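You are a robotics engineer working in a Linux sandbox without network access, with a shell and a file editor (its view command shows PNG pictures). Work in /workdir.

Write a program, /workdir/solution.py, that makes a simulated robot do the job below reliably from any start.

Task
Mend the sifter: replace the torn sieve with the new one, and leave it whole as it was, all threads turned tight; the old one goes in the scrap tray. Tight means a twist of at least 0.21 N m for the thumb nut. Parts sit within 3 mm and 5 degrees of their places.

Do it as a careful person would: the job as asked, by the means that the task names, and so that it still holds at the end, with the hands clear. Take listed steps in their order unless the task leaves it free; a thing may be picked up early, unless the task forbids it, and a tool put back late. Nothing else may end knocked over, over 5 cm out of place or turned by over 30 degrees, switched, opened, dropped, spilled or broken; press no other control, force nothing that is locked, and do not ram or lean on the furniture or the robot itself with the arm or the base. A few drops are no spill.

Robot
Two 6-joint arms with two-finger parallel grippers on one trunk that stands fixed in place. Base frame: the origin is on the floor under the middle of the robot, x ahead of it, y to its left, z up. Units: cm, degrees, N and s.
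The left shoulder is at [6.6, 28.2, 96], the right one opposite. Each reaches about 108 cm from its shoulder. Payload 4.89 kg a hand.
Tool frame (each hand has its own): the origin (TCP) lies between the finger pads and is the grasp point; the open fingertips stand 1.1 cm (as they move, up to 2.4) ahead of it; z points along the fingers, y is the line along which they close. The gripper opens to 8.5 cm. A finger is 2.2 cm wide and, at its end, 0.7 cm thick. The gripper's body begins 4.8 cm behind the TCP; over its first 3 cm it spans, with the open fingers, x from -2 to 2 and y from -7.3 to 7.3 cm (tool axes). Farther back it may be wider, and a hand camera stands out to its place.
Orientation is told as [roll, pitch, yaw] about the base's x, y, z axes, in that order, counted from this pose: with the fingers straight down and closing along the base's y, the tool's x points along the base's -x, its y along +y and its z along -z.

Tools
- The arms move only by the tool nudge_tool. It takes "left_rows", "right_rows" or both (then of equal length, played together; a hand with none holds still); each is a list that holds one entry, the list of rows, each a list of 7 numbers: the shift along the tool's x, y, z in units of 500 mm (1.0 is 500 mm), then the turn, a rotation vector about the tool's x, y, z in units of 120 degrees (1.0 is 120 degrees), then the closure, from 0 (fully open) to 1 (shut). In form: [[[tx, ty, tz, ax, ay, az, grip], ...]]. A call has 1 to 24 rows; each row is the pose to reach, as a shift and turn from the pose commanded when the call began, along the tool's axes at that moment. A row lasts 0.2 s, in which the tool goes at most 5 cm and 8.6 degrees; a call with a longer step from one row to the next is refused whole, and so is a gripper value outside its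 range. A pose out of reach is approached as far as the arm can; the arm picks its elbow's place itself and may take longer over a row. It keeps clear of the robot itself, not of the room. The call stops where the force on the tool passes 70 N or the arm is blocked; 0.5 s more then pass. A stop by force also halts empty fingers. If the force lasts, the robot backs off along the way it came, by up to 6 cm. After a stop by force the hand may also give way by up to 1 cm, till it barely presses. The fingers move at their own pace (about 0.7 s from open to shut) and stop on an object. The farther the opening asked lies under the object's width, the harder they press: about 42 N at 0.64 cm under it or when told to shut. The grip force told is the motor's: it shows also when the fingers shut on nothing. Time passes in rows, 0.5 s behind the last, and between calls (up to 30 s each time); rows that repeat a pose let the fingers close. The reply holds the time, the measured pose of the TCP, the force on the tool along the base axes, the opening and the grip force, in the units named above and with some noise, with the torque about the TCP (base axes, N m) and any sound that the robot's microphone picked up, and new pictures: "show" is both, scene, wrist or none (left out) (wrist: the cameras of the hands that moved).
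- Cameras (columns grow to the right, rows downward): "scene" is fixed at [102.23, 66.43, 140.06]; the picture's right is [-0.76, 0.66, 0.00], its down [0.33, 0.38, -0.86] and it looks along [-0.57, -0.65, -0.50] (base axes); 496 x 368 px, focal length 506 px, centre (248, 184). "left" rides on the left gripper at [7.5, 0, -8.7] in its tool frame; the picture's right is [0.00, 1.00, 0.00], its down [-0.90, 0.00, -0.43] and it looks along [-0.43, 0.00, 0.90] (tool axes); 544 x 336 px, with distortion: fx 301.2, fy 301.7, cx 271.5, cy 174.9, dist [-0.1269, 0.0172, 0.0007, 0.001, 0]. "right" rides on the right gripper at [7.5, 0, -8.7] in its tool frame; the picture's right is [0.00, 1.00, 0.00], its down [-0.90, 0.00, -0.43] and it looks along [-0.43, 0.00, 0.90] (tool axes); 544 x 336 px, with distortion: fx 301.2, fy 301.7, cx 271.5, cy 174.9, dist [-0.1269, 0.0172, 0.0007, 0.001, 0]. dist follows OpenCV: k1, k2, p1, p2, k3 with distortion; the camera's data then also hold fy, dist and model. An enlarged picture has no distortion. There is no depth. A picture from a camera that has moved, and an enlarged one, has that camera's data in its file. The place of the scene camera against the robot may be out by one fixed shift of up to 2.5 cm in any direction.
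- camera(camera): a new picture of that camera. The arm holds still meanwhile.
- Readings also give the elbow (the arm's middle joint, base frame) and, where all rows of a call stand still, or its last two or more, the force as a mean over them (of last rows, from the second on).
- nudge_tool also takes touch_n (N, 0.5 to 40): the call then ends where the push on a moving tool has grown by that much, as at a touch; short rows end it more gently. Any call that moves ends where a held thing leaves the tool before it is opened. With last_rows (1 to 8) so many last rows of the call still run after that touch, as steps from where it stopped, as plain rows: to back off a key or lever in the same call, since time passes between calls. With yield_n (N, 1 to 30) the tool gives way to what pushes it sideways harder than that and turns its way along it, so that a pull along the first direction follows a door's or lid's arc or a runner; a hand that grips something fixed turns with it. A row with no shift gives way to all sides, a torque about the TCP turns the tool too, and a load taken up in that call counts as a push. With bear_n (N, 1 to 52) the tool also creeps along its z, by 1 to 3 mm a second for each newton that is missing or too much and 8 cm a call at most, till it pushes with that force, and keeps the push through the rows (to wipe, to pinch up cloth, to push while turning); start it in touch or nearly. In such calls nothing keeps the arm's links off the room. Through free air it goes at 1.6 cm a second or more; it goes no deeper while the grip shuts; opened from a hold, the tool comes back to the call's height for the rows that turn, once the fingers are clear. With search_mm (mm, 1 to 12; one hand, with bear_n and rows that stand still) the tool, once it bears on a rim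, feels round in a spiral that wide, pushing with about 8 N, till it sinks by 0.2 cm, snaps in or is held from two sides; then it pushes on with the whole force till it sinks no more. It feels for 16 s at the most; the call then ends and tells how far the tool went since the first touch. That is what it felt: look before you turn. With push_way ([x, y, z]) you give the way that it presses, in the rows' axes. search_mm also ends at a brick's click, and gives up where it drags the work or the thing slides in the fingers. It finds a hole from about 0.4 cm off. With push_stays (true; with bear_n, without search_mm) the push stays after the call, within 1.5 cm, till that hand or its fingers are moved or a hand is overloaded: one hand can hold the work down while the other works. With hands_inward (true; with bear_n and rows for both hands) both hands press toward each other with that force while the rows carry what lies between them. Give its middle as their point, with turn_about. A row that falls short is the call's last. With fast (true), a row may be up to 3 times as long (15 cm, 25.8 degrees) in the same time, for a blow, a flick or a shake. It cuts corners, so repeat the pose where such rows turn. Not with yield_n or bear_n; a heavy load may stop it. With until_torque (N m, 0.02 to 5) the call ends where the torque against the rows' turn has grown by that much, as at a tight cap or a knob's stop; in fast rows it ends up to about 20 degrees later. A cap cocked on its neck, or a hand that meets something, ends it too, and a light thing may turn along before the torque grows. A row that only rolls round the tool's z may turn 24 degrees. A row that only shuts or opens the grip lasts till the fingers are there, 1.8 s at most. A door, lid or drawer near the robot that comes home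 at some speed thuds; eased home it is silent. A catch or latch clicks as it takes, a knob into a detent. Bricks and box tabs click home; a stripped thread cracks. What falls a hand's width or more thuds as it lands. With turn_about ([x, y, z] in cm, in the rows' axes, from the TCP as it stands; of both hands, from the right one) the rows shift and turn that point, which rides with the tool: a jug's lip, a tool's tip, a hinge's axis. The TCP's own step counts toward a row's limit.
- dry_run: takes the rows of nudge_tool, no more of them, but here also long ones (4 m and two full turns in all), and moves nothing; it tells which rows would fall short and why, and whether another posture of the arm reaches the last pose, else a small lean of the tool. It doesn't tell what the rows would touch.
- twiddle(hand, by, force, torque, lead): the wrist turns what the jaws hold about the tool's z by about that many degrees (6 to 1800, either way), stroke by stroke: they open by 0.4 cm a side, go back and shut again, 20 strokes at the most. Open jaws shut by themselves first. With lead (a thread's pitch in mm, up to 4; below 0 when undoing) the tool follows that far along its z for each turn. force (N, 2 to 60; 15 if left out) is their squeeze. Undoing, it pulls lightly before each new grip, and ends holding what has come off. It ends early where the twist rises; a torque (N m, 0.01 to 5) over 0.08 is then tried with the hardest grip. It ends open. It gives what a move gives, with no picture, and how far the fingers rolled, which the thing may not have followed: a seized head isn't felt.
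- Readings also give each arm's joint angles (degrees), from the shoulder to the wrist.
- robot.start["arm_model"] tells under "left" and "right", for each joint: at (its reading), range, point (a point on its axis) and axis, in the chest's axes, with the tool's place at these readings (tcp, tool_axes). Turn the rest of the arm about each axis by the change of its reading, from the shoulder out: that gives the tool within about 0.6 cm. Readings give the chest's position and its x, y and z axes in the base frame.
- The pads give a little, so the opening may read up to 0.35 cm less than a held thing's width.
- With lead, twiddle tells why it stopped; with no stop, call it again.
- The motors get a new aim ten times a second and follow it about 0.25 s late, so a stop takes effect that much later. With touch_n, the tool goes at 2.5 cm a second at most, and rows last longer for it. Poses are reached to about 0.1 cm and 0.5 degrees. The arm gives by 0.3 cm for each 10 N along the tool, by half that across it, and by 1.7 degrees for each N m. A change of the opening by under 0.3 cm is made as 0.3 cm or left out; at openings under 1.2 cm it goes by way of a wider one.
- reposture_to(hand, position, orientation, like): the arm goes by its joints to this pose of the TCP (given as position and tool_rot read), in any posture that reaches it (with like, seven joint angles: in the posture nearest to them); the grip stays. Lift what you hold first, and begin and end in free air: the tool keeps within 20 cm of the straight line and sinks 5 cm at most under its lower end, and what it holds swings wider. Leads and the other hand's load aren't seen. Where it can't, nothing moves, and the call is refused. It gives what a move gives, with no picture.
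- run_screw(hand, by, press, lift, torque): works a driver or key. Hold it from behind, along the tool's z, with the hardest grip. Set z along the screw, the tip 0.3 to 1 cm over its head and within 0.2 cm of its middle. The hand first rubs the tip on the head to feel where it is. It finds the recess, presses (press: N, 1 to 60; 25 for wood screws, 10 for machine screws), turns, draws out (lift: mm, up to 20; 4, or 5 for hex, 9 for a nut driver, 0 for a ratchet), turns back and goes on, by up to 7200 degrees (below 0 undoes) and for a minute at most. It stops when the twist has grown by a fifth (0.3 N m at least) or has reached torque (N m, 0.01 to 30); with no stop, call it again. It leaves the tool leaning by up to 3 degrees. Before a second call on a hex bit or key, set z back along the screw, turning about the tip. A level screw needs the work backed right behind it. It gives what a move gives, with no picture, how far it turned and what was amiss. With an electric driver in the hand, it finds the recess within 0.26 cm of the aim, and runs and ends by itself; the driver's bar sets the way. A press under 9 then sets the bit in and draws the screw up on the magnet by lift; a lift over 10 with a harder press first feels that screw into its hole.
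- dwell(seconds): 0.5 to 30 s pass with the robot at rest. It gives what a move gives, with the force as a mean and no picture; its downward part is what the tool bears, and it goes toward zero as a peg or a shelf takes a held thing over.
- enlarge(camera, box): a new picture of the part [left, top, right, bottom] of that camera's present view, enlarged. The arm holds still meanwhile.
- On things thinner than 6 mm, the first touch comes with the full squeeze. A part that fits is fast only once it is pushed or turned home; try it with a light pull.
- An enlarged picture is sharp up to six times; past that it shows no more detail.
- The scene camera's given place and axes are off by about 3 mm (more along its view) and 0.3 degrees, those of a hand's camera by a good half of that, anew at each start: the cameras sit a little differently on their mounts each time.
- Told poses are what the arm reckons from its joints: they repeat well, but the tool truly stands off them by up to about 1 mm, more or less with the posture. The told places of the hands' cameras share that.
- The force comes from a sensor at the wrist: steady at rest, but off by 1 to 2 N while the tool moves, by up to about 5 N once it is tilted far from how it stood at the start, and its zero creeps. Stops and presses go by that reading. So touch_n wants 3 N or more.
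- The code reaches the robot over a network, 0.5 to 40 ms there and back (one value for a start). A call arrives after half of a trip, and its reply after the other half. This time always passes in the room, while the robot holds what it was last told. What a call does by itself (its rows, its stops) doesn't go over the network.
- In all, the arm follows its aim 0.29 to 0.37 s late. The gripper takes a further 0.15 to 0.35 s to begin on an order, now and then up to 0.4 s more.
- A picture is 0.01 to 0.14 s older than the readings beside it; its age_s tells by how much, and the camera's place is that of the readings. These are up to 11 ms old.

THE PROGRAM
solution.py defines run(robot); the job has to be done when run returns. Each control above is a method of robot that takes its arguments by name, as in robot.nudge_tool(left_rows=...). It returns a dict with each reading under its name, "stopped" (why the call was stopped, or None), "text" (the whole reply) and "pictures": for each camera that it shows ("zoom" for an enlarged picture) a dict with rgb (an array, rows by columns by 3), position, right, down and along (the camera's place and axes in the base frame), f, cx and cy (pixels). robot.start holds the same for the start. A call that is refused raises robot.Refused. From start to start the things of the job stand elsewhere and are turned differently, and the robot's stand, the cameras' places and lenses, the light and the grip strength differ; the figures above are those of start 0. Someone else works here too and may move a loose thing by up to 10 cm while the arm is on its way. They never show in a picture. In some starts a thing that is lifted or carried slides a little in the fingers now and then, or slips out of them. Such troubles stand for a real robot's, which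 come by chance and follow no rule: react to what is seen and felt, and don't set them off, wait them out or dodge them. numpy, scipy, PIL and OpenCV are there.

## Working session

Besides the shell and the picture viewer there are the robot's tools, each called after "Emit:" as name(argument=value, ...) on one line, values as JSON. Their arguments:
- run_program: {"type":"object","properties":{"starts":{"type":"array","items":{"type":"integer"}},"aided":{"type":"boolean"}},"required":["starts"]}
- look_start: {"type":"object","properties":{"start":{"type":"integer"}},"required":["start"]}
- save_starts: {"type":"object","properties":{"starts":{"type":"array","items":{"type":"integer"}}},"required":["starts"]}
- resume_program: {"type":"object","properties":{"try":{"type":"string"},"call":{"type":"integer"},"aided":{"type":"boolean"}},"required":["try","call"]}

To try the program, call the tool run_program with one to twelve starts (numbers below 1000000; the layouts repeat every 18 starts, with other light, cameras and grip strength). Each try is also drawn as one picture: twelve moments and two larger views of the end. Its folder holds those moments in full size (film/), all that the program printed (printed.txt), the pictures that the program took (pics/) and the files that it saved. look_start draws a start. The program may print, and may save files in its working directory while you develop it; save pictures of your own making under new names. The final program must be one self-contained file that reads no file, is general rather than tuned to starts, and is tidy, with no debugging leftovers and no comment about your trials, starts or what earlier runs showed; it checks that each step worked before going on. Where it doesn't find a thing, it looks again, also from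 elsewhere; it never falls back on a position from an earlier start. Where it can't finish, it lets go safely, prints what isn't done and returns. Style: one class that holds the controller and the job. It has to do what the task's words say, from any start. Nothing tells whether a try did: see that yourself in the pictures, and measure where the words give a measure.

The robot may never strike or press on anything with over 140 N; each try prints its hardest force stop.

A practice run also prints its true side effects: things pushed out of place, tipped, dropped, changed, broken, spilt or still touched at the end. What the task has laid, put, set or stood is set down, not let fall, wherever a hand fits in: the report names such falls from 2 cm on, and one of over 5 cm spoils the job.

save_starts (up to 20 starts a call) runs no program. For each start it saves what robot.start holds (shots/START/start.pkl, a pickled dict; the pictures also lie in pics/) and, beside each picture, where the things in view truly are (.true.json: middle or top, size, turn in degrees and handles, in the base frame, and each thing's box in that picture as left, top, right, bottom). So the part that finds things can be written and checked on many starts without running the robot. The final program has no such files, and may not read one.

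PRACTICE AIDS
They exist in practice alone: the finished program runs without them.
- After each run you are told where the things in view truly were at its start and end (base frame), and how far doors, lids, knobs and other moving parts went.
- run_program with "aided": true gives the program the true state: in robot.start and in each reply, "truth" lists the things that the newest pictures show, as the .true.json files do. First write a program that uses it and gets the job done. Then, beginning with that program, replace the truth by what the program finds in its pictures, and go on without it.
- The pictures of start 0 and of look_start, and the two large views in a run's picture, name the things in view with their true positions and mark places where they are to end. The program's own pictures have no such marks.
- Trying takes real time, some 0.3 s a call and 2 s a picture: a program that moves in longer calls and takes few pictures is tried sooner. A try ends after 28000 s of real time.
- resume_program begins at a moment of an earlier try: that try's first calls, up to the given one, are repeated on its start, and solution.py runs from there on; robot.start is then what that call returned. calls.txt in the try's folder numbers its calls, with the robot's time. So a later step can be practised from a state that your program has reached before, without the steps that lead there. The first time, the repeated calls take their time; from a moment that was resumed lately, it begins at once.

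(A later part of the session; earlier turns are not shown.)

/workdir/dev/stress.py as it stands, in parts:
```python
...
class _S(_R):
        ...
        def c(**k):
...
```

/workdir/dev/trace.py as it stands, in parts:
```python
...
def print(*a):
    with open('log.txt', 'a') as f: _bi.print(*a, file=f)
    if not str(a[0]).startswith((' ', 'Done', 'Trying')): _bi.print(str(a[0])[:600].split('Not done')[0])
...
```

```bash
cd /workdir; cat dev/stress.py; cat dev/trace.py; ls runs/052_start4013; wc runs/052_start4013/log.txt
```

```text
# ======== dev only: practise the recovery by letting parts go on the way ========
class _S(_R):
    budget = None; drops = 0
    def __getattr__(s, n):
        call = _R.__getattr__(s, n)
        if n != 'nudge_tool': return call
        def c(**k):
            m = s.m
            if m.held and s.budget is not None:
                rows = k[[x for x in k if x.endswith('_rows')][0]][0]; prev = np.zeros(3)
                for i, r in enumerate(rows):
                    s.budget -= norm(np.array(r[:3]) - prev) * 50; prev = np.array(r[:3])
                    if s.budget < 0:
                        del rows[i + 1:]; rows += [list(rows[-1]), list(rows[-1])][:24 - len(rows)]
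                        for q in rows[i:]: q[6] = max(0, 1 - (m.held.shape.width + 1.0) / 8.5)
                        print('  DROP', m.held.name, 'c%d' % s.calls); s.budget = None; s.drops += 1; break
            return call(**k)
        return c
_ot = SifterMender._take
def _take(m, part, grip):
    r = m.robot; _ot(m, part, grip)
    p = (0.55 if 'nut' in part.name else 0.2) * r.on * (r.drops < 6)
    r.budget = 1.0 + r.rng.exponential(10) if r.rng.random() < p else None
SifterMender._take = _take
_pr = print; _MS = []
def print(*a):
    _pr(*a)
    if str(a[0]).startswith('Trying'):
        _MS.append(a[0])
        if len(_MS) >= 5 and len(set(_MS[-5:])) == 1 and 'slipped' not in a[0]: _MS.clear(); raise RuntimeError('dev: looping')
def run(robot):
    r = _S(robot); m = r.m = SifterMender(r); where = robot.start['pictures']['scene']['position']
    r.rng = np.random.default_rng(int(robot.start['pictures']['scene']['rgb'].sum()))
    r.on = True
    try: m.run()
    except Exception: print(_tb.format_exc())
    _TR.update(room=m.table_room); _pk.dump(_TR, open('trace.pkl', 'wb'))


# ======== dev tracer ========
import pickle as _pk, time as _tm, traceback as _tb
import builtins as _bi
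def print(*a):
    with open('log.txt', 'a') as f: _bi.print(*a, file=f)
    if not str(a[0]).startswith((' ', 'Done', 'Trying')): _bi.print(str(a[0])[:600].split('Not done')[0])
_N = [0]; _D = [0]; _TR = {}
def _f(m, a):
    if isinstance(a, np.ndarray) and a.shape == (4, 4):
        v = m._values(a); return '<%.2f %.2f %.2f|%.1f %.1f %.1f>' % tuple(v)
    if isinstance(a, SimpleNamespace):
        if hasattr(a, 'name'): return a.name
        if hasattr(a, 'edges'): return [k for k, v in m.shapes.items() if v is a][0]
        if hasattr(a, 'low'): return '%s[%.0f,%.0f]' % (a.arm.name, a.low, a.high)
        return 'view%s' % getattr(a, 'n', '')
    if isinstance(a, (list, tuple)): return '(' + ','.join(_f(m, b) for b in a[:3]) + ')'
    if isinstance(a, (float, np.floating)): return '%.2f' % a
    return str(a)[:70]
def _wrapm(name, extra=None):
    old = getattr(SifterMender, name)
    def new(m, *a, **k):
        r = old(m, *a, **k)
        print('  %6.1f c%d %s(%s) -> %s %s' % (m.state['time'], m.robot.calls, name[1:], ' '.join(_f(m, b) for b in a), _f(m, r), extra(m) if extra else ''))
        return r
    setattr(SifterMender, name, new)
def _st(m):
    return '%s F%s T%s w%.2f/%.0f' % (_f(m, m._hand()), m._reading('contact_force'), m._reading('ft_torque')[2], m._reading('grip_width'), m._reading('grip_force'))
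for _n in ('_close_on', '_turn', '_lower', '_set_down', '_lift', '_is_caught', '_regrip'): _wrapm(_n, _st)
_wrapm('_detect'); _wrapm('_release', _st); _wrapm('_confirm'); _wrapm('_set_stand'); _wrapm('_tip_over')
_wrapm('_reserve', lambda m: [_f(m, t.spot) for t in m.things if t.spot is not None][-9:] if 0 else '')
_wrapm('_calibrate', lambda m: np.round(m._values(m.arm.correction), 3))
_og = SifterMender._gauge
def _gauge(m, resting=False):
    g = m.grip; fits = []; of = m._fit
    m._fit = lambda *a, **k: (fits.append(of(*a, **k)), fits[-1])[1]
    ok = _og(m, resting); del m._fit
    print('  %6.1f GAUGE %s %s q%.2f/%.2f w%.2f v%d %s' % (m.state['time'], m.held.name, _f(m, g @ inv(m.grip)), fits[0][1], max(f[1] for f in fits), m._reading('grip_width'), _N[0] - 1, 'bias' + _f(m, m.bias) if resting else ''))
    return ok
SifterMender._gauge = _gauge
_op = SifterMender._picture
def _picture(m, points=None, hide_held=True):
    v = _op(m, points, hide_held); v.n = _N[0]; _N[0] += 1
    _pk.dump(dict(pic=m.robot.pic, gains=m.arm.gains, pose=v.pose, free=v.free, hand=m._hand(), arm=m.arm.name, cal=m.arm.correction is not None, held=m.held and m.held.name, grip=m.grip, width=m._reading('grip_width'), truth=m.robot.truth), open('v%03d.pkl' % v.n, 'wb'))
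    return v
SifterMender._picture = _picture
_od = SifterMender._detect
def _detect(m, view, shape, near, reach, askew=False):
    r = _od(m, view, shape, near, reach, askew)
    _TR.setdefault('det', []).append((view.n, _f(m, shape), near, reach, r)); _pk.dump(_TR, open('trace.pkl', 'wb'))
    return r
SifterMender._detect = _detect
_oa = SifterMender._attempt
def _attempt(m, title, *a):
    d = {k: v for k, v in vars(m).items() if k != 'robot'}
    _pk.dump(d, open('ck%d.pkl' % m.robot.calls, 'wb')); print('  CK', m.robot.calls, title)
    return _oa(m, title, *a)
SifterMender._attempt = _attempt
def _restore(robot, path):
    m = SifterMender.__new__(SifterMender); d = _pk.load(open(path, 'rb')); vars(m).update(d)
    m.robot = _R(robot); m.robot.calls = int(path.split('ck')[-1][:-4]); m.state = {**m.state, **robot.start}
    old, m.shapes = m.shapes, m._make_shapes()
    m.bias = np.eye(4); m.snags = []
    for a in m.arms: a.gains = getattr(a, 'gains', np.ones(3))
    for t in m.things:
        k = [k for k, v in old.items() if v is t.shape][0]; t.shape = m.shapes[k]; t.lost = False; t.misses = 0
        t.lies = [m.shapes[n] for n in (NUT_LIES if 'nut' in k else [k])]
    return m
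def _tru(m, *names):
    return ' '.join('%s(%s y%d t%d)' % (x['name'].split()[0][:5], ' '.join(map(str, x['centre'])), x['yaw'], x['tilt']) for x in _TR['truth'][-1][2] if 'centre' in x and any(n in x['name'] for n in names))
class _R:
    def __init__(s, r): s.r = r; s.start = r.start; s.Refused = r.Refused; s.calls = 0; s.truth = None
    def __getattr__(s, n):
        def call(**k):
            o = getattr(s.r, n)(**k); s.calls += 1
            if o.get('pictures'): s.pic = list(o['pictures'].values())[0]; s.truth = o.get('truth')
            if o.get('truth'): _TR.setdefault('truth', []).append((s.calls, {k: v for k, v in o.items() if k.endswith(('_position', '_tool_rot', 'contact_force', 'ft_torque', 'grip_width')) or k == 'time'}, o['truth']))
            odd = [l for l in o['text'].split('\n') if not l.startswith(('right_', 'left_', 'chest', 'time', 'left joints', 'right joints')) and 'as was asked' not in l and 'amount asked' not in l]
            if odd and n == 'nudge_tool': print('      c%d NOTE' % s.calls, [l[:200] for l in odd])
            return o
        return call
_os = SifterMender._search
def _search(m, t):
    k = {'cla': 'clamp', 'lid': 'sieve lid', 'tor': 'torn', 'upp': 'red', 'new': 'new', 'scr': 'tray'}.get(t.name[:3], 'nut'); t0 = _tm.time(); n0 = _N[0]
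    try: _os(m, t)
    finally: print('  FOUND' if not t.lost else '  NOTFOUND', t.name, _f(m, t.shape), _f(m, t.pose), 'views %d-%d' % (n0, _N[0] - 1), '%.0fs' % (_tm.time() - t0), _tru(m, k) if 'truth' in _TR else '')
SifterMender._search = _search
def run(robot):
    m = SifterMender(_R(robot))
    try: m.run()
    except Exception: print(_tb.format_exc())
    _TR.update(room=m.table_room); _pk.dump(_TR, open('trace.pkl', 'wb'))
calls.txt
ck0.pkl
ck13.pkl
ck191.pkl
film
film.png
log.txt
pics
printed.txt
solution.py
trace.pkl
v000.pkl
v001.pkl
v002.pkl
v003.pkl
v004.pkl
v005.pkl
v006.pkl
v007.pkl
v008.pkl
v009.pkl
v010.pkl
v011.pkl
v012.pkl
v013.pkl
v014.pkl
v015.pkl
v016.pkl
v017.pkl
v018.pkl
v019.pkl
v020.pkl
v021.pkl
v022.pkl
v023.pkl
v024.pkl
v025.pkl
v026.pkl
v027.pkl
v028.pkl
v029.pkl
v030.pkl
v031.pkl
v032.pkl
v033.pkl
v034.pkl
v035.pkl
v036.pkl
v037.pkl
v038.pkl
v039.pkl
v040.pkl
v041.pkl
v042.pkl
v043.pkl
v044.pkl
v045.pkl
v046.pkl
v047.pkl
v048.pkl
v049.pkl
v050.pkl
v051.pkl
v052.pkl
v053.pkl
v054.pkl
v055.pkl
v056.pkl
v057.pkl
v058.pkl
v059.pkl
v060.pkl
v061.pkl
v062.pkl
v063.pkl
v064.pkl
v065.pkl
v066.pkl
v067.pkl
v068.pkl
v069.pkl
v070.pkl
v071.pkl
v072.pkl
v073.pkl
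v074.pkl
v075.pkl
v076.pkl
v077.pkl
v078.pkl
v079.pkl
v080.pkl
v081.pkl
v082.pkl
v083.pkl
v084.pkl
v085.pkl
v086.pkl
v087.pkl
v088.pkl
v089.pkl
v090.pkl
v091.pkl
v092.pkl
v093.pkl
v094.pkl
v095.pkl
v096.pkl
v097.pkl
v098.pkl
v099.pkl
v100.pkl
v101.pkl
v102.pkl
v103.pkl
v104.pkl
v105.pkl
v106.pkl
v107.pkl
v108.pkl
v109.pkl
v110.pkl
v111.pkl
v112.pkl
v113.pkl
v114.pkl
v115.pkl
v116.pkl
v117.pkl
v118.pkl
v119.pkl
v120.pkl
v121.pkl
v122.pkl
v123.pkl
v124.pkl
v125.pkl
v126.pkl
v127.pkl
v128.pkl
v129.pkl
v130.pkl
v131.pkl
v132.pkl
v133.pkl
v134.pkl
v135.pkl
v136.pkl
v137.pkl
v138.pkl
v139.pkl
v140.pkl
v141.pkl
v142.pkl
v143.pkl
v144.pkl
v145.pkl
v146.pkl
v147.pkl
v148.pkl
v149.pkl
v150.pkl
v151.pkl
v152.pkl
v153.pkl
v154.pkl
v155.pkl
v156.pkl
v157.pkl
   898  15344 104733 runs/052_start4013/log.txt
```

```bash
cd /workdir; grep -n "DROP\|FOUND\|Trying\|NOTE\|CK\|Done\|Giving" runs/052_start4013/log.txt | cut -c1-260 | head -80; cat runs/052_start4013/printed.txt | cut -c1-300 | tail -20
```

```text
1:  CK 0 find the sifter, the new sieve and the tray
27:Done: find the sifter, the new sieve and the tray
28:  CK 13 unscrew the first nut
85:  DROP first nut c87
86:      c88 NOTE ['heard: thud']
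87:Trying again to unscrew the first nut: the first nut has slipped out of the fingers
103:  FOUND first nut nut <73.28 14.53 77.60|0.0 0.0 0.0> views 20-21 79s thumb(73.3 14.4 76.8 y52 t0) thumb(84.7 -1.7 95.9 y-51 t0)
108:  DROP first nut c99
109:Trying again to unscrew the first nut: the first nut has slipped out of the fingers
125:  FOUND first nut nut <73.05 14.40 77.60|0.0 0.0 0.2> views 24-25 191s thumb(73.1 14.3 76.8 y55 t0) thumb(84.7 -1.7 95.9 y-51 t0)
130:  DROP first nut c113
131:      c114 NOTE ['heard: thud']
132:Trying again to unscrew the first nut: the first nut has slipped out of the fingers
148:  FOUND first nut nut <73.12 14.69 77.60|0.0 0.0 0.2> views 28-29 222s thumb(73.2 14.6 76.8 y50 t0) thumb(84.7 -1.7 95.9 y-51 t0)
152:Trying again to unscrew the first nut: the fingers have missed the first nut
168:  FOUND first nut nut <70.36 21.76 77.60|0.0 0.0 0.0> views 31-32 215s thumb(70.4 21.7 76.8 y63 t0) thumb(84.7 -1.7 95.9 y-51 t0)
173:  DROP first nut c138
174:Trying again to unscrew the first nut: the first nut has slipped out of the fingers
190:  FOUND first nut nut <70.38 21.71 77.60|0.0 0.0 0.0> views 35-36 278s thumb(70.5 21.7 76.8 y65 t0) thumb(84.7 -1.7 95.9 y-51 t0)
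196:  DROP first nut c153
197:Trying again to unscrew the first nut: the first nut has slipped out of the fingers
213:  FOUND first nut upturned nut <68.24 32.12 77.60|0.0 0.0 0.0> views 39-40 267s thumb(68.3 32.1 76.8 y5 t180) thumb(84.7 -1.7 95.9 y-51 t0)
219:  DROP first nut c167
220:Trying again to unscrew the first nut: the first nut has slipped out of the fingers
236:  FOUND first nut upturned nut <71.25 29.69 77.60|0.0 0.0 0.0> views 43-44 211s thumb(71.3 29.7 76.8 y9 t180) thumb(84.7 -1.7 95.9 y-51 t0)
249:Done: unscrew the first nut
250:  CK 191 unscrew the second nut
328:      c299 NOTE ['stopped in row 12 (right hand): the held thing left the tool; the commanded pose is now the measured one']
329:Trying again to unscrew the second nut: the second nut has slipped out of the fingers
372:  FOUND second nut nut on edge <74.76 11.12 100.85|-4.0 -0.7 -113.6> views 67-75 131s thumb(72.1 27.9 76.8 y9 t180) thumb(84.7 -1.7 95.9 y-51 t0)
376:Trying again to unscrew the second nut: the second nut is not where it was
392:      c329 NOTE ['stopped in row 5 (right hand): the held thing left the tool; the commanded pose is now the measured one']
393:  NOTFOUND second nut nut on edge <74.76 11.12 100.85|-4.0 -0.7 -113.6> views 79-80 67s thumb(72.1 27.9 76.8 y9 t180) thumb(84.7 -1.7 95.9 y-51 t0)
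394:Trying again to unscrew the second nut: stopped in row 5 (right hand): the held thing left the tool; the commanded pose is now the measured one
411:      c335 NOTE ['stops so far: 1, the hardest at 193 N', 'stopped in row 3 (right hand): the force on the tool passed its limit at 193 N (the readings are from after the stop); the commanded pose is now the measured one']
412:  NOTFOUND second nut nut on edge <74.76 11.12 100.85|-4.0 -0.7 -113.6> views 81-82 49s thumb(72.1 27.9 76.8 y9 t180) thumb(84.7 -1.7 95.9 y-51 t0)
413:Trying again to unscrew the second nut: stopped in row 3 (right hand): the force on the tool passed its limit at 193 N (the readings are from after the stop); the commanded pose is now the measured one
414:      c336 NOTE ['stops so far: 1, the hardest at 193 N']
415:      c337 NOTE ['stops so far: 1, the hardest at 193 N']
428:      c339 NOTE ['stops so far: 1, the hardest at 193 N']
433:      c341 NOTE ['stops so far: 1, the hardest at 193 N']
434:      c342 NOTE ['stops so far: 1, the hardest at 193 N']
439:      c344 NOTE ['stops so far: 1, the hardest at 193 N']
443:      c346 NOTE ['stops so far: 1, the hardest at 193 N']
447:      c348 NOTE ['stops so far: 1, the hardest at 193 N']
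452:      c350 NOTE ['stops so far: 1, the hardest at 193 N']
457:      c352 NOTE ['stops so far: 1, the hardest at 193 N']
461:      c354 NOTE ['stops so far: 1, the hardest at 193 N']
465:      c356 NOTE ['stops so far: 2, the hardest at 193 N', 'stopped in row 5 (right hand): the force on the tool passed its limit at 70 N (the readings are from after the stop); the commanded pose is now the measured one']
466:  NOTFOUND second nut nut on edge <74.76 11.12 100.85|-4.0 -0.7 -113.6> views 83-91 132s thumb(72.1 27.9 76.8 y9 t180) thumb(84.7 -1.7 95.9 y-51 t0)
467:Trying again to unscrew the second nut: stopped in row 5 (right hand): the force on the tool passed its limit at 70 N (the readings are from after the stop); the commanded pose is now the measured one
468:      c357 NOTE ['stops so far: 2, the hardest at 193 N']
481:      c359 NOTE ['stops so far: 2, the hardest at 193 N']
485:      c361 NOTE ['stops so far: 2, the hardest at 193 N']
486:      c362 NOTE ['stops so far: 2, the hardest at 193 N']
490:      c364 NOTE ['stops so far: 2, the hardest at 193 N']
494:      c366 NOTE ['stops so far: 2, the hardest at 193 N']
498:      c368 NOTE ['stops so far: 2, the hardest at 193 N']
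503:      c370 NOTE ['stops so far: 2, the hardest at 193 N']
508:      c372 NOTE ['stops so far: 2, the hardest at 193 N']
513:      c374 NOTE ['stops so far: 2, the hardest at 193 N']
518:      c376 NOTE ['stops so far: 3, the hardest at 193 N', 'stopped in row 8 (right hand): the force on the tool passed its limit at 92 N (the readings are from after the stop); the commanded pose is now the measured one']
519:  NOTFOUND second nut nut on edge <74.76 11.12 100.85|-4.0 -0.7 -113.6> views 92-100 180s thumb(72.1 27.9 76.8 y9 t180) thumb(84.7 -1.7 95.9 y-51 t0)
520:Trying again to unscrew the second nut: stopped in row 8 (right hand): the force on the tool passed its limit at 92 N (the readings are from after the stop); the commanded pose is now the measured one
521:      c377 NOTE ['stops so far: 3, the hardest at 193 N']
534:      c379 NOTE ['stops so far: 3, the hardest at 193 N']
538:  FOUND second nut nut <67.93 3.49 97.40|0.1 0.5 -50.5> views 101-102 82s thumb(72.1 27.9 76.8 y9 t180) thumb(84.7 -1.7 95.9 y-51 t0)
539:      c381 NOTE ['stops so far: 3, the hardest at 193 N']
541:      c383 NOTE ['stops so far: 3, the hardest at 193 N']
542:      c384 NOTE ['stops so far: 3, the hardest at 193 N']
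544:      c385 NOTE ['stops so far: 3, the hardest at 193 N']
547:      c387 NOTE ['stops so far: 3, the hardest at 193 N']
548:      c388 NOTE ['stops so far: 3, the hardest at 193 N']
550:      c389 NOTE ['stops so far: 3, the hardest at 193 N', 'stopped in row 5 (right hand): the held thing left the tool; the commanded pose is now the measured one']
551:Trying again to unscrew the second nut: the second nut has slipped out of the fingers
552:      c390 NOTE ['stops so far: 3, the hardest at 193 N']
565:      c392 NOTE ['stops so far: 3, the hardest at 193 N']
569:  FOUND second nut nut <68.13 0.86 97.34|0.4 1.1 -51.3> views 105-106 49s thumb(72.1 27.9 76.8 y9 t180) thumb(84.7 -1.7 95.9 y-51 t0)
570:      c394 NOTE ['stops so far: 3, the hardest at 193 N']
572:      c396 NOTE ['stops so far: 3, the hardest at 193 N']
Giving up: could not unscrew the second nut. 
```

View /workdir/runs/052_start4013/film.png

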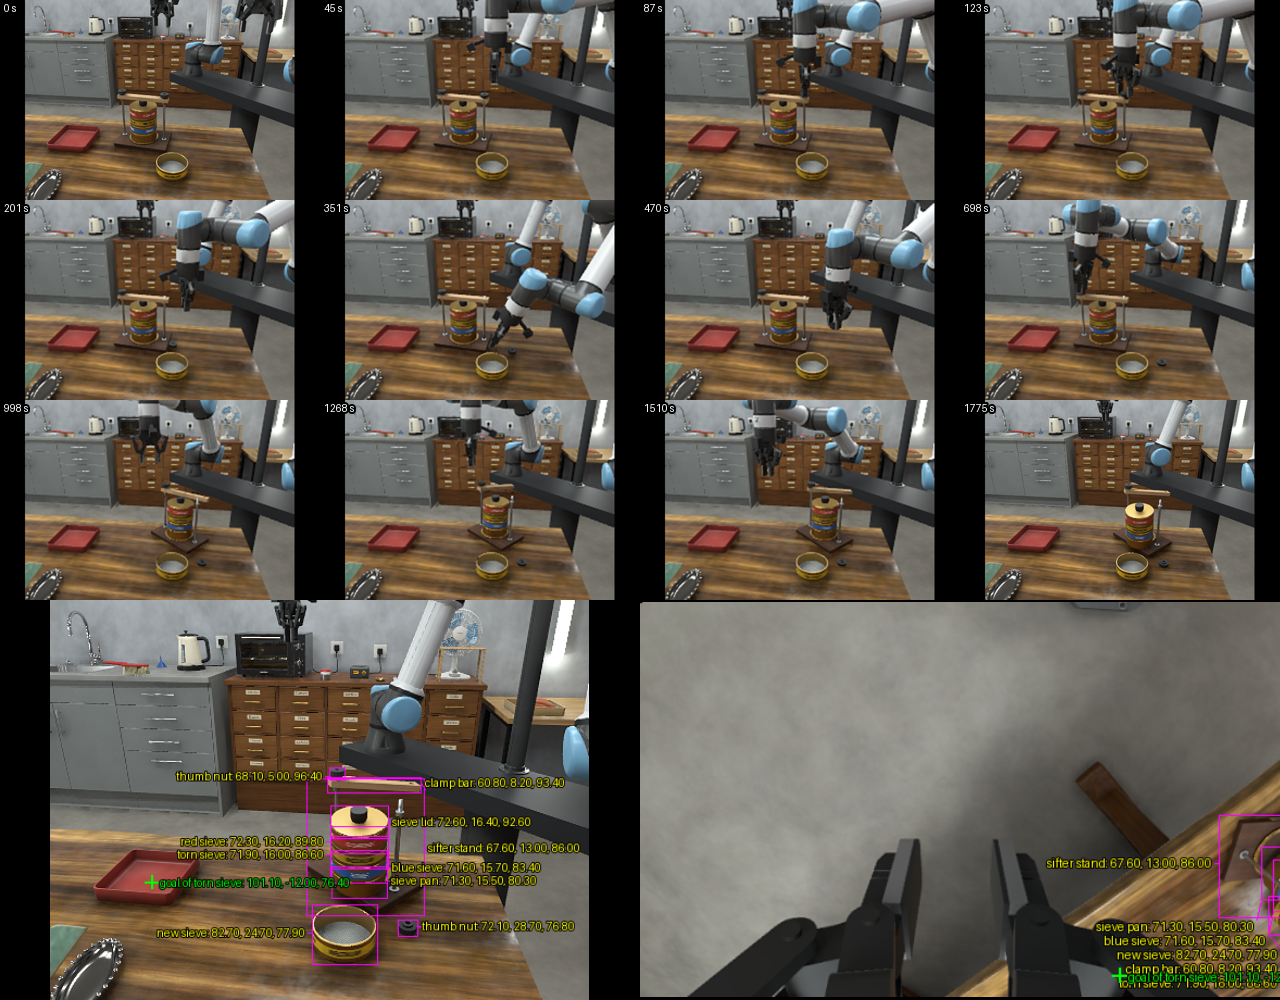

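```bash
cd /workdir; sed -n 250,335p runs/052_start4013/log.txt | cut -c1-250; sed -n 285,305p runs/052_start4013/calls.txt | cut -c1-250
```

```text
  CK 191 unscrew the second nut
   599.3 c195 detect(view50 nut <84.12 -1.85 96.70|0.0 0.0 -51.5> 1.50 False) -> ((<84.73 -1.68 96.70|0.0 0.0 -51.5>,1.00)) 
   606.0 c198 detect(view51 nut <84.73 -1.68 96.70|0.0 0.0 -51.5> 1.00 False) -> ((<84.77 -1.47 96.70|0.0 0.0 -51.5>,1.00)) 
   608.7 c200 detect(view52 nut <84.73 -1.68 96.70|0.0 0.0 -51.5> 1.00 False) -> ((<84.90 -1.52 96.70|0.0 0.0 -51.5>,0.99)) 
   611.9 c202 detect(view53 nut <84.73 -1.68 96.70|0.0 0.0 -51.5> 1.00 False) -> ((<84.86 -1.65 96.70|0.0 0.0 -51.5>,0.99)) 
   616.2 c204 detect(view54 nut <84.73 -1.68 96.70|0.0 0.0 -51.5> 1.00 False) -> ((<84.67 -1.69 96.70|0.0 0.0 -51.5>,0.97)) 
   619.2 c206 detect(view55 nut <84.73 -1.68 96.70|0.0 0.0 -51.5> 1.00 False) -> ((<84.67 -1.56 96.70|0.0 0.0 -51.5>,0.97)) 
   622.0 c208 detect(view56 nut <84.73 -1.68 96.70|0.0 0.0 -51.5> 1.00 False) -> ((<84.64 -1.51 96.70|0.0 0.0 -51.5>,0.99)) 
   622.0 c208 calibrate(second nut) -> None [ 0.11   0.024  0.291  0.06   0.043 -0.082]
   625.7 c210 detect(view57 nut <84.73 -1.68 96.70|0.0 0.0 -51.5> 1.50 False) -> ((<84.71 -1.62 96.70|0.0 0.0 -51.5>,1.00)) 
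   629.1 c212 lower(<84.55 -1.42 97.88|0.0 -8.0 -51.5>) -> -0.03 <84.54 -1.43 97.85|0.0 -8.1 -51.6> F[-0.4, 0.5, -0.2] T0.0 w4.64/0
   631.8 c214 close_on(second nut 0.00) -> None <84.53 -1.46 97.79|-0.1 -7.7 -51.6> F[-2.9, -1.2, 0.1] T0.01 w3.00/32
   636.3 c215 turn(second nut right[-52,98] 150.00) -> False <84.85 -1.93 97.86|-0.0 -8.1 98.8> F[2.3, -2.5, -0.2] T-0.05 w3.00/32
   639.2 c217 is_caught(0.06) -> True <84.82 -1.78 98.00|-0.1 -8.2 98.7> F[-1.0, 0.3, -8.2] T0.03 w3.00/32
   645.9 c219 turn(second nut right[-52,98] -150.21) -> False <84.54 -1.41 98.17|0.1 -7.7 -51.6> F[-0.1, 0.5, -0.3] T0.0 w4.28/0
   645.9 c220 detect(view58 nut <84.71 -1.62 96.75|0.0 0.0 -51.5> 0.70 False) -> ((<84.90 -1.51 96.75|0.0 0.0 -51.5>,1.00)) 
   645.9 c220 set_stand(<79.32 4.51 0.00|0.0 0.0 -51.4>) -> None 
   648.6 c222 close_on(second nut 2.60) -> None <84.77 -1.36 98.01|0.2 -8.2 -51.6> F[0.1, 0.4, 0.0] T-0.01 w3.00/17
   648.6 c222 regrip(second nut right[-52,98] -51.51 2.60) -> None <84.77 -1.36 98.01|0.2 -8.2 -51.6> F[0.1, 0.4, 0.0] T-0.01 w3.00/17
   653.0 c223 turn(second nut right[-52,98] 150.00) -> False <84.94 -1.95 98.06|-0.2 -7.9 98.5> F[3.4, -1.2, -0.1] T-0.03 w3.00/17
   655.9 c225 is_caught(0.06) -> True <84.94 -1.89 98.12|-0.2 -7.9 98.8> F[0.7, -2.2, -3.8] T0.03 w3.00/18
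   662.4 c227 turn(second nut right[-52,98] -150.41) -> False <84.63 -1.39 98.33|0.0 -8.0 -51.8> F[0.1, 0.5, -0.8] T-0.01 w4.20/0
   662.4 c228 detect(view59 nut <84.90 -1.51 96.80|0.0 0.0 -51.5> 0.70 False) -> ((<84.92 -1.57 96.80|0.0 0.0 -51.5>,1.00)) 
   662.4 c228 set_stand(<79.35 4.45 0.00|0.0 0.0 -51.4>) -> None 
   665.1 c230 close_on(second nut 2.60) -> None <84.78 -1.42 98.05|-0.1 -8.0 -51.7> F[-2.6, -2.0, 0.5] T0.01 w3.00/17
   665.1 c230 regrip(second nut right[-52,98] -51.51 2.60) -> None <84.78 -1.42 98.05|-0.1 -8.0 -51.7> F[-2.6, -2.0, 0.5] T0.01 w3.00/17
   669.5 c231 turn(second nut right[-52,98] 150.00) -> False <84.90 -2.05 98.13|-0.3 -8.0 98.3> F[5.1, -2.6, 0.8] T-0.03 w3.00/17
   672.4 c233 is_caught(0.06) -> True <84.94 -1.98 98.17|-0.4 -8.0 98.6> F[1.5, -2.3, -3.0] T0.01 w3.00/17
   678.8 c235 turn(second nut right[-52,98] -150.21) -> False <84.61 -1.43 98.29|0.1 -7.8 -51.9> F[0.0, 0.4, -0.1] T0.0 w4.20/0
   678.8 c236 detect(view60 nut <84.92 -1.57 96.86|0.0 0.0 -51.5> 0.70 False) -> ((<84.97 -1.64 96.86|0.0 0.0 -51.5>,1.00)) 
   678.8 c236 set_stand(<79.39 4.38 0.00|0.0 0.0 -51.4>) -> None 
   681.6 c238 close_on(second nut 2.60) -> None <84.83 -1.46 98.08|-0.4 -8.4 -51.7> F[-2.8, -1.9, 0.5] T0.03 w3.00/17
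   681.6 c238 regrip(second nut right[-52,98] -51.51 2.60) -> None <84.83 -1.46 98.08|-0.4 -8.4 -51.7> F[-2.8, -1.9, 0.5] T0.03 w3.00/17
   686.0 c239 turn(second nut right[-52,98] 150.00) -> False <84.95 -1.97 98.19|-0.3 -7.8 98.4> F[3.2, -2.9, -0.1] T-0.03 w3.00/17
   690.9 c242 is_caught(0.06) -> True <84.91 -1.78 98.32|-0.3 -7.7 98.6> F[-0.3, -0.2, -7.1] T0.04 w3.00/18
   697.9 c244 turn(second nut right[-52,98] -150.01) -> False <84.61 -1.40 98.63|-0.1 -8.4 -51.5> F[0.2, 1.0, 0.1] T-0.01 w4.20/0
   697.9 c245 detect(view61 nut <84.97 -1.64 96.91|0.0 0.0 -51.5> 0.70 False) -> ((<85.01 -1.62 96.91|0.0 0.0 -51.5>,1.00)) 
   697.9 c245 set_stand(<79.43 4.40 0.00|0.0 0.0 -51.4>) -> None 
   700.8 c247 close_on(second nut 2.60) -> None <84.90 -1.45 98.04|-0.2 -7.9 -51.5> F[-0.2, 0.7, 0.0] T0.02 w3.00/18
   700.8 c247 regrip(second nut right[-52,98] -51.51 2.60) -> None <84.90 -1.45 98.04|-0.2 -7.9 -51.5> F[-0.2, 0.7, 0.0] T0.02 w3.00/18
   705.2 c248 turn(second nut right[-52,98] 150.00) -> False <85.02 -2.07 98.11|-0.2 -8.0 98.6> F[5.0, -2.5, 0.5] T-0.03 w3.00/18
   709.5 c251 is_caught(0.06) -> True <84.96 -1.91 98.27|-0.0 -8.1 98.8> F[0.3, -1.5, -4.5] T0.01 w3.00/18
   716.0 c253 turn(second nut right[-52,98] -150.41) -> False <84.67 -1.47 98.53|0.1 -7.8 -51.9> F[-0.7, 0.8, -0.2] T0.02 w4.32/0
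   716.0 c254 detect(view62 nut <85.01 -1.62 96.96|0.0 0.0 -51.5> 0.70 False) -> ((<85.02 -1.70 96.96|0.0 0.0 -51.5>,1.00)) 
   716.0 c254 set_stand(<79.45 4.32 0.00|0.0 0.0 -51.4>) -> None 
   719.0 c256 close_on(second nut 2.60) -> None <84.87 -1.53 98.20|-0.0 -7.8 -51.8> F[-0.2, 0.6, 0.1] T0.01 w3.00/18
   719.0 c256 regrip(second nut right[-52,98] -51.51 2.60) -> None <84.87 -1.53 98.20|-0.0 -7.8 -51.8> F[-0.2, 0.6, 0.1] T0.01 w3.00/18
   723.4 c257 turn(second nut right[-52,98] 150.00) -> False <85.03 -2.09 98.28|-0.2 -7.9 98.5> F[6.6, -3.0, 2.4] T-0.02 w3.00/18
   727.7 c260 is_caught(0.06) -> True <84.97 -1.92 98.45|-0.1 -7.9 98.7> F[1.1, -1.6, -4.4] T0.03 w3.00/18
   734.2 c262 turn(second nut right[-52,98] -150.31) -> False <84.67 -1.42 98.70|0.1 -7.9 -52.0> F[-0.3, 1.0, -0.1] T0.0 w4.32/0
   734.2 c263 detect(view63 nut <85.02 -1.70 97.01|0.0 0.0 -51.5> 0.70 False) -> ((<85.08 -1.68 97.01|0.0 0.0 -51.5>,1.00)) 
   734.2 c263 set_stand(<79.50 4.34 0.00|0.0 0.0 -51.4>) -> None 
   736.8 c265 close_on(second nut 2.60) -> None <84.88 -1.51 98.18|-0.5 -8.0 -51.2> F[-0.9, 0.5, 0.2] T0.01 w3.00/18
   736.8 c265 regrip(second nut right[-52,98] -51.51 2.60) -> None <84.88 -1.51 98.18|-0.5 -8.0 -51.2> F[-0.9, 0.5, 0.2] T0.01 w3.00/18
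   741.3 c266 turn(second nut right[-52,98] 150.00) -> False <85.09 -2.10 98.26|-0.5 -7.6 98.6> F[5.6, -3.7, 1.4] T-0.03 w3.00/18
   745.6 c269 is_caught(0.06) -> True <85.02 -1.93 98.42|-0.1 -7.5 98.8> F[1.3, -2.6, -3.6] T0.0 w3.00/18
   752.0 c271 turn(second nut right[-52,98] -150.51) -> False <84.60 -1.49 98.69|-0.2 -8.1 -52.2> F[0.1, 0.6, -0.2] T0.0 w4.32/0
   752.0 c272 detect(view64 nut <85.08 -1.68 97.06|0.0 0.0 -51.5> 0.70 False) -> ((<85.10 -1.69 97.06|0.0 0.0 -51.5>,1.00)) 
   752.0 c272 set_stand(<79.52 4.33 0.00|0.0 0.0 -51.4>) -> None 
   754.8 c274 close_on(second nut 2.60) -> None <85.01 -1.50 98.21|-0.2 -8.1 -51.1> F[0.0, 0.7, 0.1] T0.01 w3.00/18
   754.8 c274 regrip(second nut right[-52,98] -51.51 2.60) -> None <85.01 -1.50 98.21|-0.2 -8.1 -51.1> F[0.0, 0.7, 0.1] T0.01 w3.00/18
   759.3 c275 turn(second nut right[-52,98] 150.00) -> False <85.11 -2.04 98.38|-0.4 -7.9 98.7> F[6.2, -3.0, 1.7] T-0.05 w3.00/18
   763.6 c278 is_caught(0.06) -> True <85.05 -1.92 98.49|-0.2 -8.0 98.9> F[0.6, -2.1, -4.2] T0.02 w3.00/18
   770.0 c280 turn(second nut right[-52,98] -150.61) -> False <84.68 -1.45 98.65|0.2 -8.1 -51.7> F[0.0, 0.8, -0.4] T-0.01 w4.32/0
   770.0 c281 detect(view65 nut <85.10 -1.69 97.12|0.0 0.0 -51.5> 0.70 False) -> ((<85.17 -1.73 97.12|0.0 0.0 -51.5>,1.00)) 
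   770.0 c281 set_stand(<79.59 4.29 0.00|0.0 0.0 -51.4>) -> None 
   772.9 c283 close_on(second nut 2.60) -> None <85.01 -1.52 98.35|-0.5 -7.7 -51.5> F[-1.6, -0.1, -0.4] T-0.03 w3.00/18
   772.9 c283 regrip(second nut right[-52,98] -51.51 2.60) -> None <85.01 -1.52 98.35|-0.5 -7.7 -51.5> F[-1.6, -0.1, -0.4] T-0.03 w3.00/18
   777.4 c284 turn(second nut right[-52,98] 150.00) -> False <85.16 -2.04 98.51|-0.3 -7.7 98.3> F[3.4, -3.9, 1.0] T-0.03 w3.00/17
   781.7 c287 is_caught(0.06) -> True <85.12 -1.89 98.63|0.0 -7.6 98.5> F[1.1, -2.8, -3.4] T-0.03 w2.96/18
   788.2 c289 turn(second nut right[-52,98] -150.11) -> False <84.78 -1.48 98.83|0.0 -7.8 -51.9> F[-0.3, 0.6, -0.1] T0.01 w4.28/0
   788.2 c290 detect(view66 nut <85.17 -1.73 97.17|0.0 0.0 -51.5> 0.70 False) -> ((<85.21 -1.74 97.17|0.0 0.0 -51.5>,1.00)) 
   788.2 c290 set_stand(<79.64 4.28 0.00|0.0 0.0 -51.4>) -> None 
   790.7 c292 close_on(second nut 2.60) -> None <85.02 -1.51 98.37|-0.1 -8.1 -51.3> F[-0.4, 0.6, -0.1] T0.0 w2.96/18
   790.7 c292 regrip(second nut right[-52,98] -51.51 2.60) -> None <85.02 -1.51 98.37|-0.1 -8.1 -51.3> F[-0.4, 0.6, -0.1] T0.0 w2.96/18
   795.4 c293 turn(second nut right[-52,98] 150.00) -> False <85.10 -2.06 98.59|-0.5 -7.6 98.8> F[7.0, -3.6, 3.1] T-0.04 w2.96/17
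   799.7 c296 is_caught(0.06) -> False <84.97 -1.96 98.71|-0.3 -7.7 98.9> F[1.6, -2.7, -2.7] T-0.02 w2.96/18
   802.7 c298 lift() -> None <85.01 -1.85 100.81|-0.4 -7.8 98.7> F[-0.4, -0.5, -6.7] T0.02 w3.00/18
      c299 NOTE ['stopped in row 12 (right hand): the held thing left the tool; the commanded pose is now the measured one']
Trying again to unscrew the second nut: the second nut has slipped out of the fingers
   807.3 c301 detect(view67 nut <59.25 17.98 77.60|0.0 0.0 0.0> 26.75 True) -> ((<72.04 26.88 78.69|-6.7 1.7 -0.4>,1.00),(<72.03 26.85 77.96|34.1 -10.4 -4.6>,0.81)) 
   807.3 c301 detect(view67 nut <64.30 7.82 77.60|0.0 0.0 0.0> 10 True) -> () 
   807.3 c301 detect(view67 nut <79.64 4.28 96.00|0.0 0.0 -51.4> 10 True) -> ((<74.28 12.27 96.58|2.5 16.8 -50.9>,0.66)) 
   807.3 c301 detect(view67 nut <79.64 4.28 93.20|0.0 0.0 -51.4> 10 True) -> ((<74.48 12.61 96.03|2.5 5.7 -51.3>,0.68),(<75.81 13.28 94.99|11.6 11.3 -51.8>,0.56)) 
   807.3 c301 detect(view67 nut on edge <59.25 17.98 78.98|0.0 0.0 0.0> 26.75 True) -> ((<87.03 44.50 76.96|17.0 -6.9 -65.0>,0.71),(<79.86 27.04 78.98|0.0 0.0 121.6>,0.70),(<84.43 22.25 80.51|7.2 -5.9 179.9>,0.61)) 
   807.3 c301 detect(view67 nut on edge <64.30 7.82 78.98|0.0 0.0 0.0> 10 True) -> () 
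285 778.8 s nudge_tool
286 780.2 s nudge_tool
287 781.7 s nudge_tool
288 783.7 s nudge_tool
289 788.2 s nudge_tool
290 788.2 s enlarge
291 789.3 s nudge_tool
292 790.7 s nudge_tool
293 795.4 s nudge_tool
294 796.9 s nudge_tool
295 798.3 s nudge_tool
296 799.7 s nudge_tool
297 801.2 s nudge_tool
298 802.7 s nudge_tool
299 805.6 s nudge_tool
300 807.3 s nudge_tool
301 807.3 s camera
302 839.0 s nudge_tool
303 839.0 s enlarge
304 842.2 s nudge_tool
305 842.2 s enlarge
```

```bash
cd /workdir; cat > /tmp/ic.py <<'E'
import re,glob,numpy as np,collections
T=[];Fa=[];strokes=[]
for f in sorted(glob.glob('runs/0[3-5]*/log.txt')):
    prev=None;cur=None;ang=0
    for l in open(f):
        if 'CK' in l: cur=l.split(None,2)[2].strip(); ang=0
        m=re.search(r'c(\d+) turn\(.*? (-?[\d.]+)( \d+)?\) -> \w+ <(\S+) (\S+) (\S+)\|.*F\[(.*?)\].* w(\S+)/(\d+)',l)
        if m:
            prev=(int(m[1]),float(m[6]),eval(m[7])[2])
            if int(m[9])>5: ang+=float(m[2])
        m=re.search(r'c(\d+) is_caught\((\S+)\) -> (\w+) <(\S+) (\S+) (\S+)\|(\S+) (\S+).*F\[(.*?)\]',l)
        if m and prev:
            r=(f[5:18],cur,int(m[1])-prev[0],round(float(m[6])-prev[1],2),prev[2],round(eval(m[9])[2]-float(m[2]),1),ang,abs(float(m[8]))>4)
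            (T if m[3]=='True' else Fa).append(r)
print(len(T),len(Fa))
for nm,S in(('caught',T),('free',Fa)):
  for kind in('unscrew','screw'):
    s=[r for r in S if r[1].startswith(kind)]
    if not s: continue
    print(nm,kind,len(s),'calls',collections.Counter(r[2] for r in s))
    for i,n in((3,'dz'),(4,'F0'),(5,'F'),(6,'ang')): print('  ',n,np.percentile([r[i] for r in s],[0,1,5,25,50,75,95,99,100]).round(2))
print(sorted([r for r in Fa],key=lambda r:r[5])[:12])
print(sorted([r for r in Fa if r[1].startswith('un')],key=lambda r:r[6])[:12])
print(sorted([r for r in T if r[1].startswith('un')],key=lambda r:-r[6])[:12])
s=[r for r in T if r[2]>=3]
print(len(s),np.percentile([r[5] for r in s],[0,5,25,50,75,95,100]), np.percentile([r[3] for r in s],[0,5,25,50,75,95,100]))
E
python /tmp/ic.py
```

```text
1105 158
caught unscrew 975 calls Counter({2: 731, 1: 206, 3: 38})
   dz [-0.04  0.    0.    0.    0.02  0.05  0.11  0.17  0.21]
   F0 [-1.7  -1.1  -0.7  -0.1   0.3   0.7   2.13  3.1   4.1 ]
   F [-9.8 -9.2 -8.8 -8.  -6.4 -4.5 -3.4 -3.1 -2.6]
   ang [ 130.  320.  320.  640. 1040. 1600. 1920. 1920. 2240.]
caught screw 120 calls Counter({2: 89, 1: 29, 3: 2})
   dz [-0.02 -0.01  0.    0.01  0.03  0.07  0.11  0.15  0.18]
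   F0 [-2.9  -2.8  -1.5  -0.5  -0.1   0.5   1.3   2.02  2.1 ]
   F [-8.7  -8.7  -8.51 -8.1  -6.7  -5.57 -3.7  -3.22 -3.2 ]
   ang [-640.  -579.2 -320.  -320.  -320.  -320.  -320.  -130.  -130. ]
free unscrew 156 calls Counter({3: 156})
   dz [0.12 0.31 0.36 0.43 0.45 0.48 0.51 0.52 0.53]
   F0 [-1.6  -1.28 -0.7  -0.2   0.1   0.5   1.05  1.96  3.1 ]
   F [-2.8  -1.79 -1.4  -0.9  -0.65 -0.4   0.02  0.34  0.7 ]
   ang [1500. 2210. 2240. 2240. 2240. 2240. 2240. 2240. 2560.]
free screw 2 calls Counter({3: 2})
   dz [0.38 0.38 0.38 0.4  0.42 0.43 0.45 0.45 0.45]
   F0 [-0.1  -0.1  -0.1  -0.08 -0.05 -0.02 -0.01 -0.    0.  ]
   F [0.2 0.2 0.2 0.2 0.2 0.2 0.2 0.2 0.2]
   ang [-320. -320. -320. -320. -320. -320. -320. -320. -320.]
[('052_start4013', 'unscrew the second nut', 3, 0.12, 3.1, -2.8, 1500.0, True), ('051_start4004', 'unscrew the second nut', 3, 0.45, -0.2, -1.9, 2240.0, False), ('048_start3038', 'unscrew the second nut', 3, 0.45, 0.0, -1.7, 2240.0, False), ('046_start5107', 'unscrew the first nut', 3, 0.51, 0.5, -1.5, 2240.0, False), ('033_start3005', 'unscrew the first nut', 3, 0.45, 0.2, -1.4, 2240.0, False), ('033_start3009', 'unscrew the second nut', 3, 0.38, 0.0, -1.4, 2240.0, False), ('036_start3012', 'unscrew the second nut', 3, 0.48, -0.1, -1.4, 2240.0, False), ('036_start3021', 'unscrew the second nut', 3, 0.45, -0.8, -1.4, 2240.0, False), ('048_start3034', 'unscrew the first nut', 3, 0.49, 1.2, -1.4, 2240.0, False), ('051_start4009', 'unscrew the first nut', 3, 0.45, 0.3, -1.3, 2240.0, False), ('052_start4012', 'unscrew the first nut', 3, 0.48, 0.5, -1.3, 2240.0, False), ('052_start4019', 'unscrew the second nut', 3, 0.49, 0.1, -1.3, 2240.0, False)]
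[('052_start4013', 'unscrew the second nut', 3, 0.12, 3.1, -2.8, 1500.0, True), ('033_start3005', 'unscrew the second nut', 3, 0.34, 1.5, -0.4, 2210.0, True), ('036_start3015', 'unscrew the second nut', 3, 0.42, 1.6, 0.1, 2210.0, True), ('048_start3041', 'unscrew the second nut', 3, 0.43, 0.2, -0.9, 2210.0, True), ('033_start3000', 'unscrew the first nut', 3, 0.5, 0.4, -0.9, 2240.0, False), ('033_start3000', 'unscrew the second nut', 3, 0.49, 0.3, -0.8, 2240.0, False), ('033_start3001', 'unscrew the first nut', 3, 0.52, 0.7, -0.0, 2240.0, False), ('033_start3001', 'unscrew the second nut', 3, 0.4, 2.4, 0.7, 2240.0, False), ('033_start3002', 'unscrew the first nut', 3, 0.37, 0.4, -0.7, 2240.0, False), ('033_start3002', 'unscrew the second nut', 3, 0.48, -0.1, -0.9, 2240.0, False), ('033_start3003', 'unscrew the first nut', 3, 0.45, 0.3, -1.0, 2240.0, False), ('033_start3003', 'unscrew the second nut', 3, 0.36, -0.3, -0.9, 2240.0, False)]
[('033_start3011', 'unscrew the second nut', 2, 0.06, -0.3, -3.5, 2240.0, False), ('037_start3023', 'unscrew the second nut', 2, 0.06, -0.3, -4.5, 2100.0, True), ('033_start3005', 'unscrew the second nut', 3, 0.1, 2.9, -3.0, 2080.0, True), ('048_start3041', 'unscrew the second nut', 2, 0.03, 0.7, -8.2, 2080.0, True), ('036_start3015', 'unscrew the second nut', 2, 0.02, 1.0, -3.4, 2040.0, True), ('037_start3023', 'unscrew the second nut', 3, 0.04, 4.1, -5.0, 1960.0, True), ('033_start3005', 'unscrew the second nut', 3, 0.13, 2.6, -3.9, 1950.0, True), ('048_start3041', 'unscrew the second nut', 1, 0.01, -0.4, -6.0, 1950.0, True), ('033_start3000', 'unscrew the first nut', 2, 0.07, 0.7, -7.0, 1920.0, False), ('033_start3000', 'unscrew the second nut', 2, 0.01, 0.5, -8.6, 1920.0, False), ('033_start3001', 'unscrew the first nut', 2, 0.03, 1.0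, -7.4, 1920.0, False), ('033_start3001', 'unscrew the second nut', 2, 0.11, 0.3, -5.7, 1920.0, False)]
40 [-9.7   -8.915 -8.025 -6.65  -5.525 -3.69  -3.   ] [0.    0.078 0.12  0.14  0.17  0.191 0.21 ]
```

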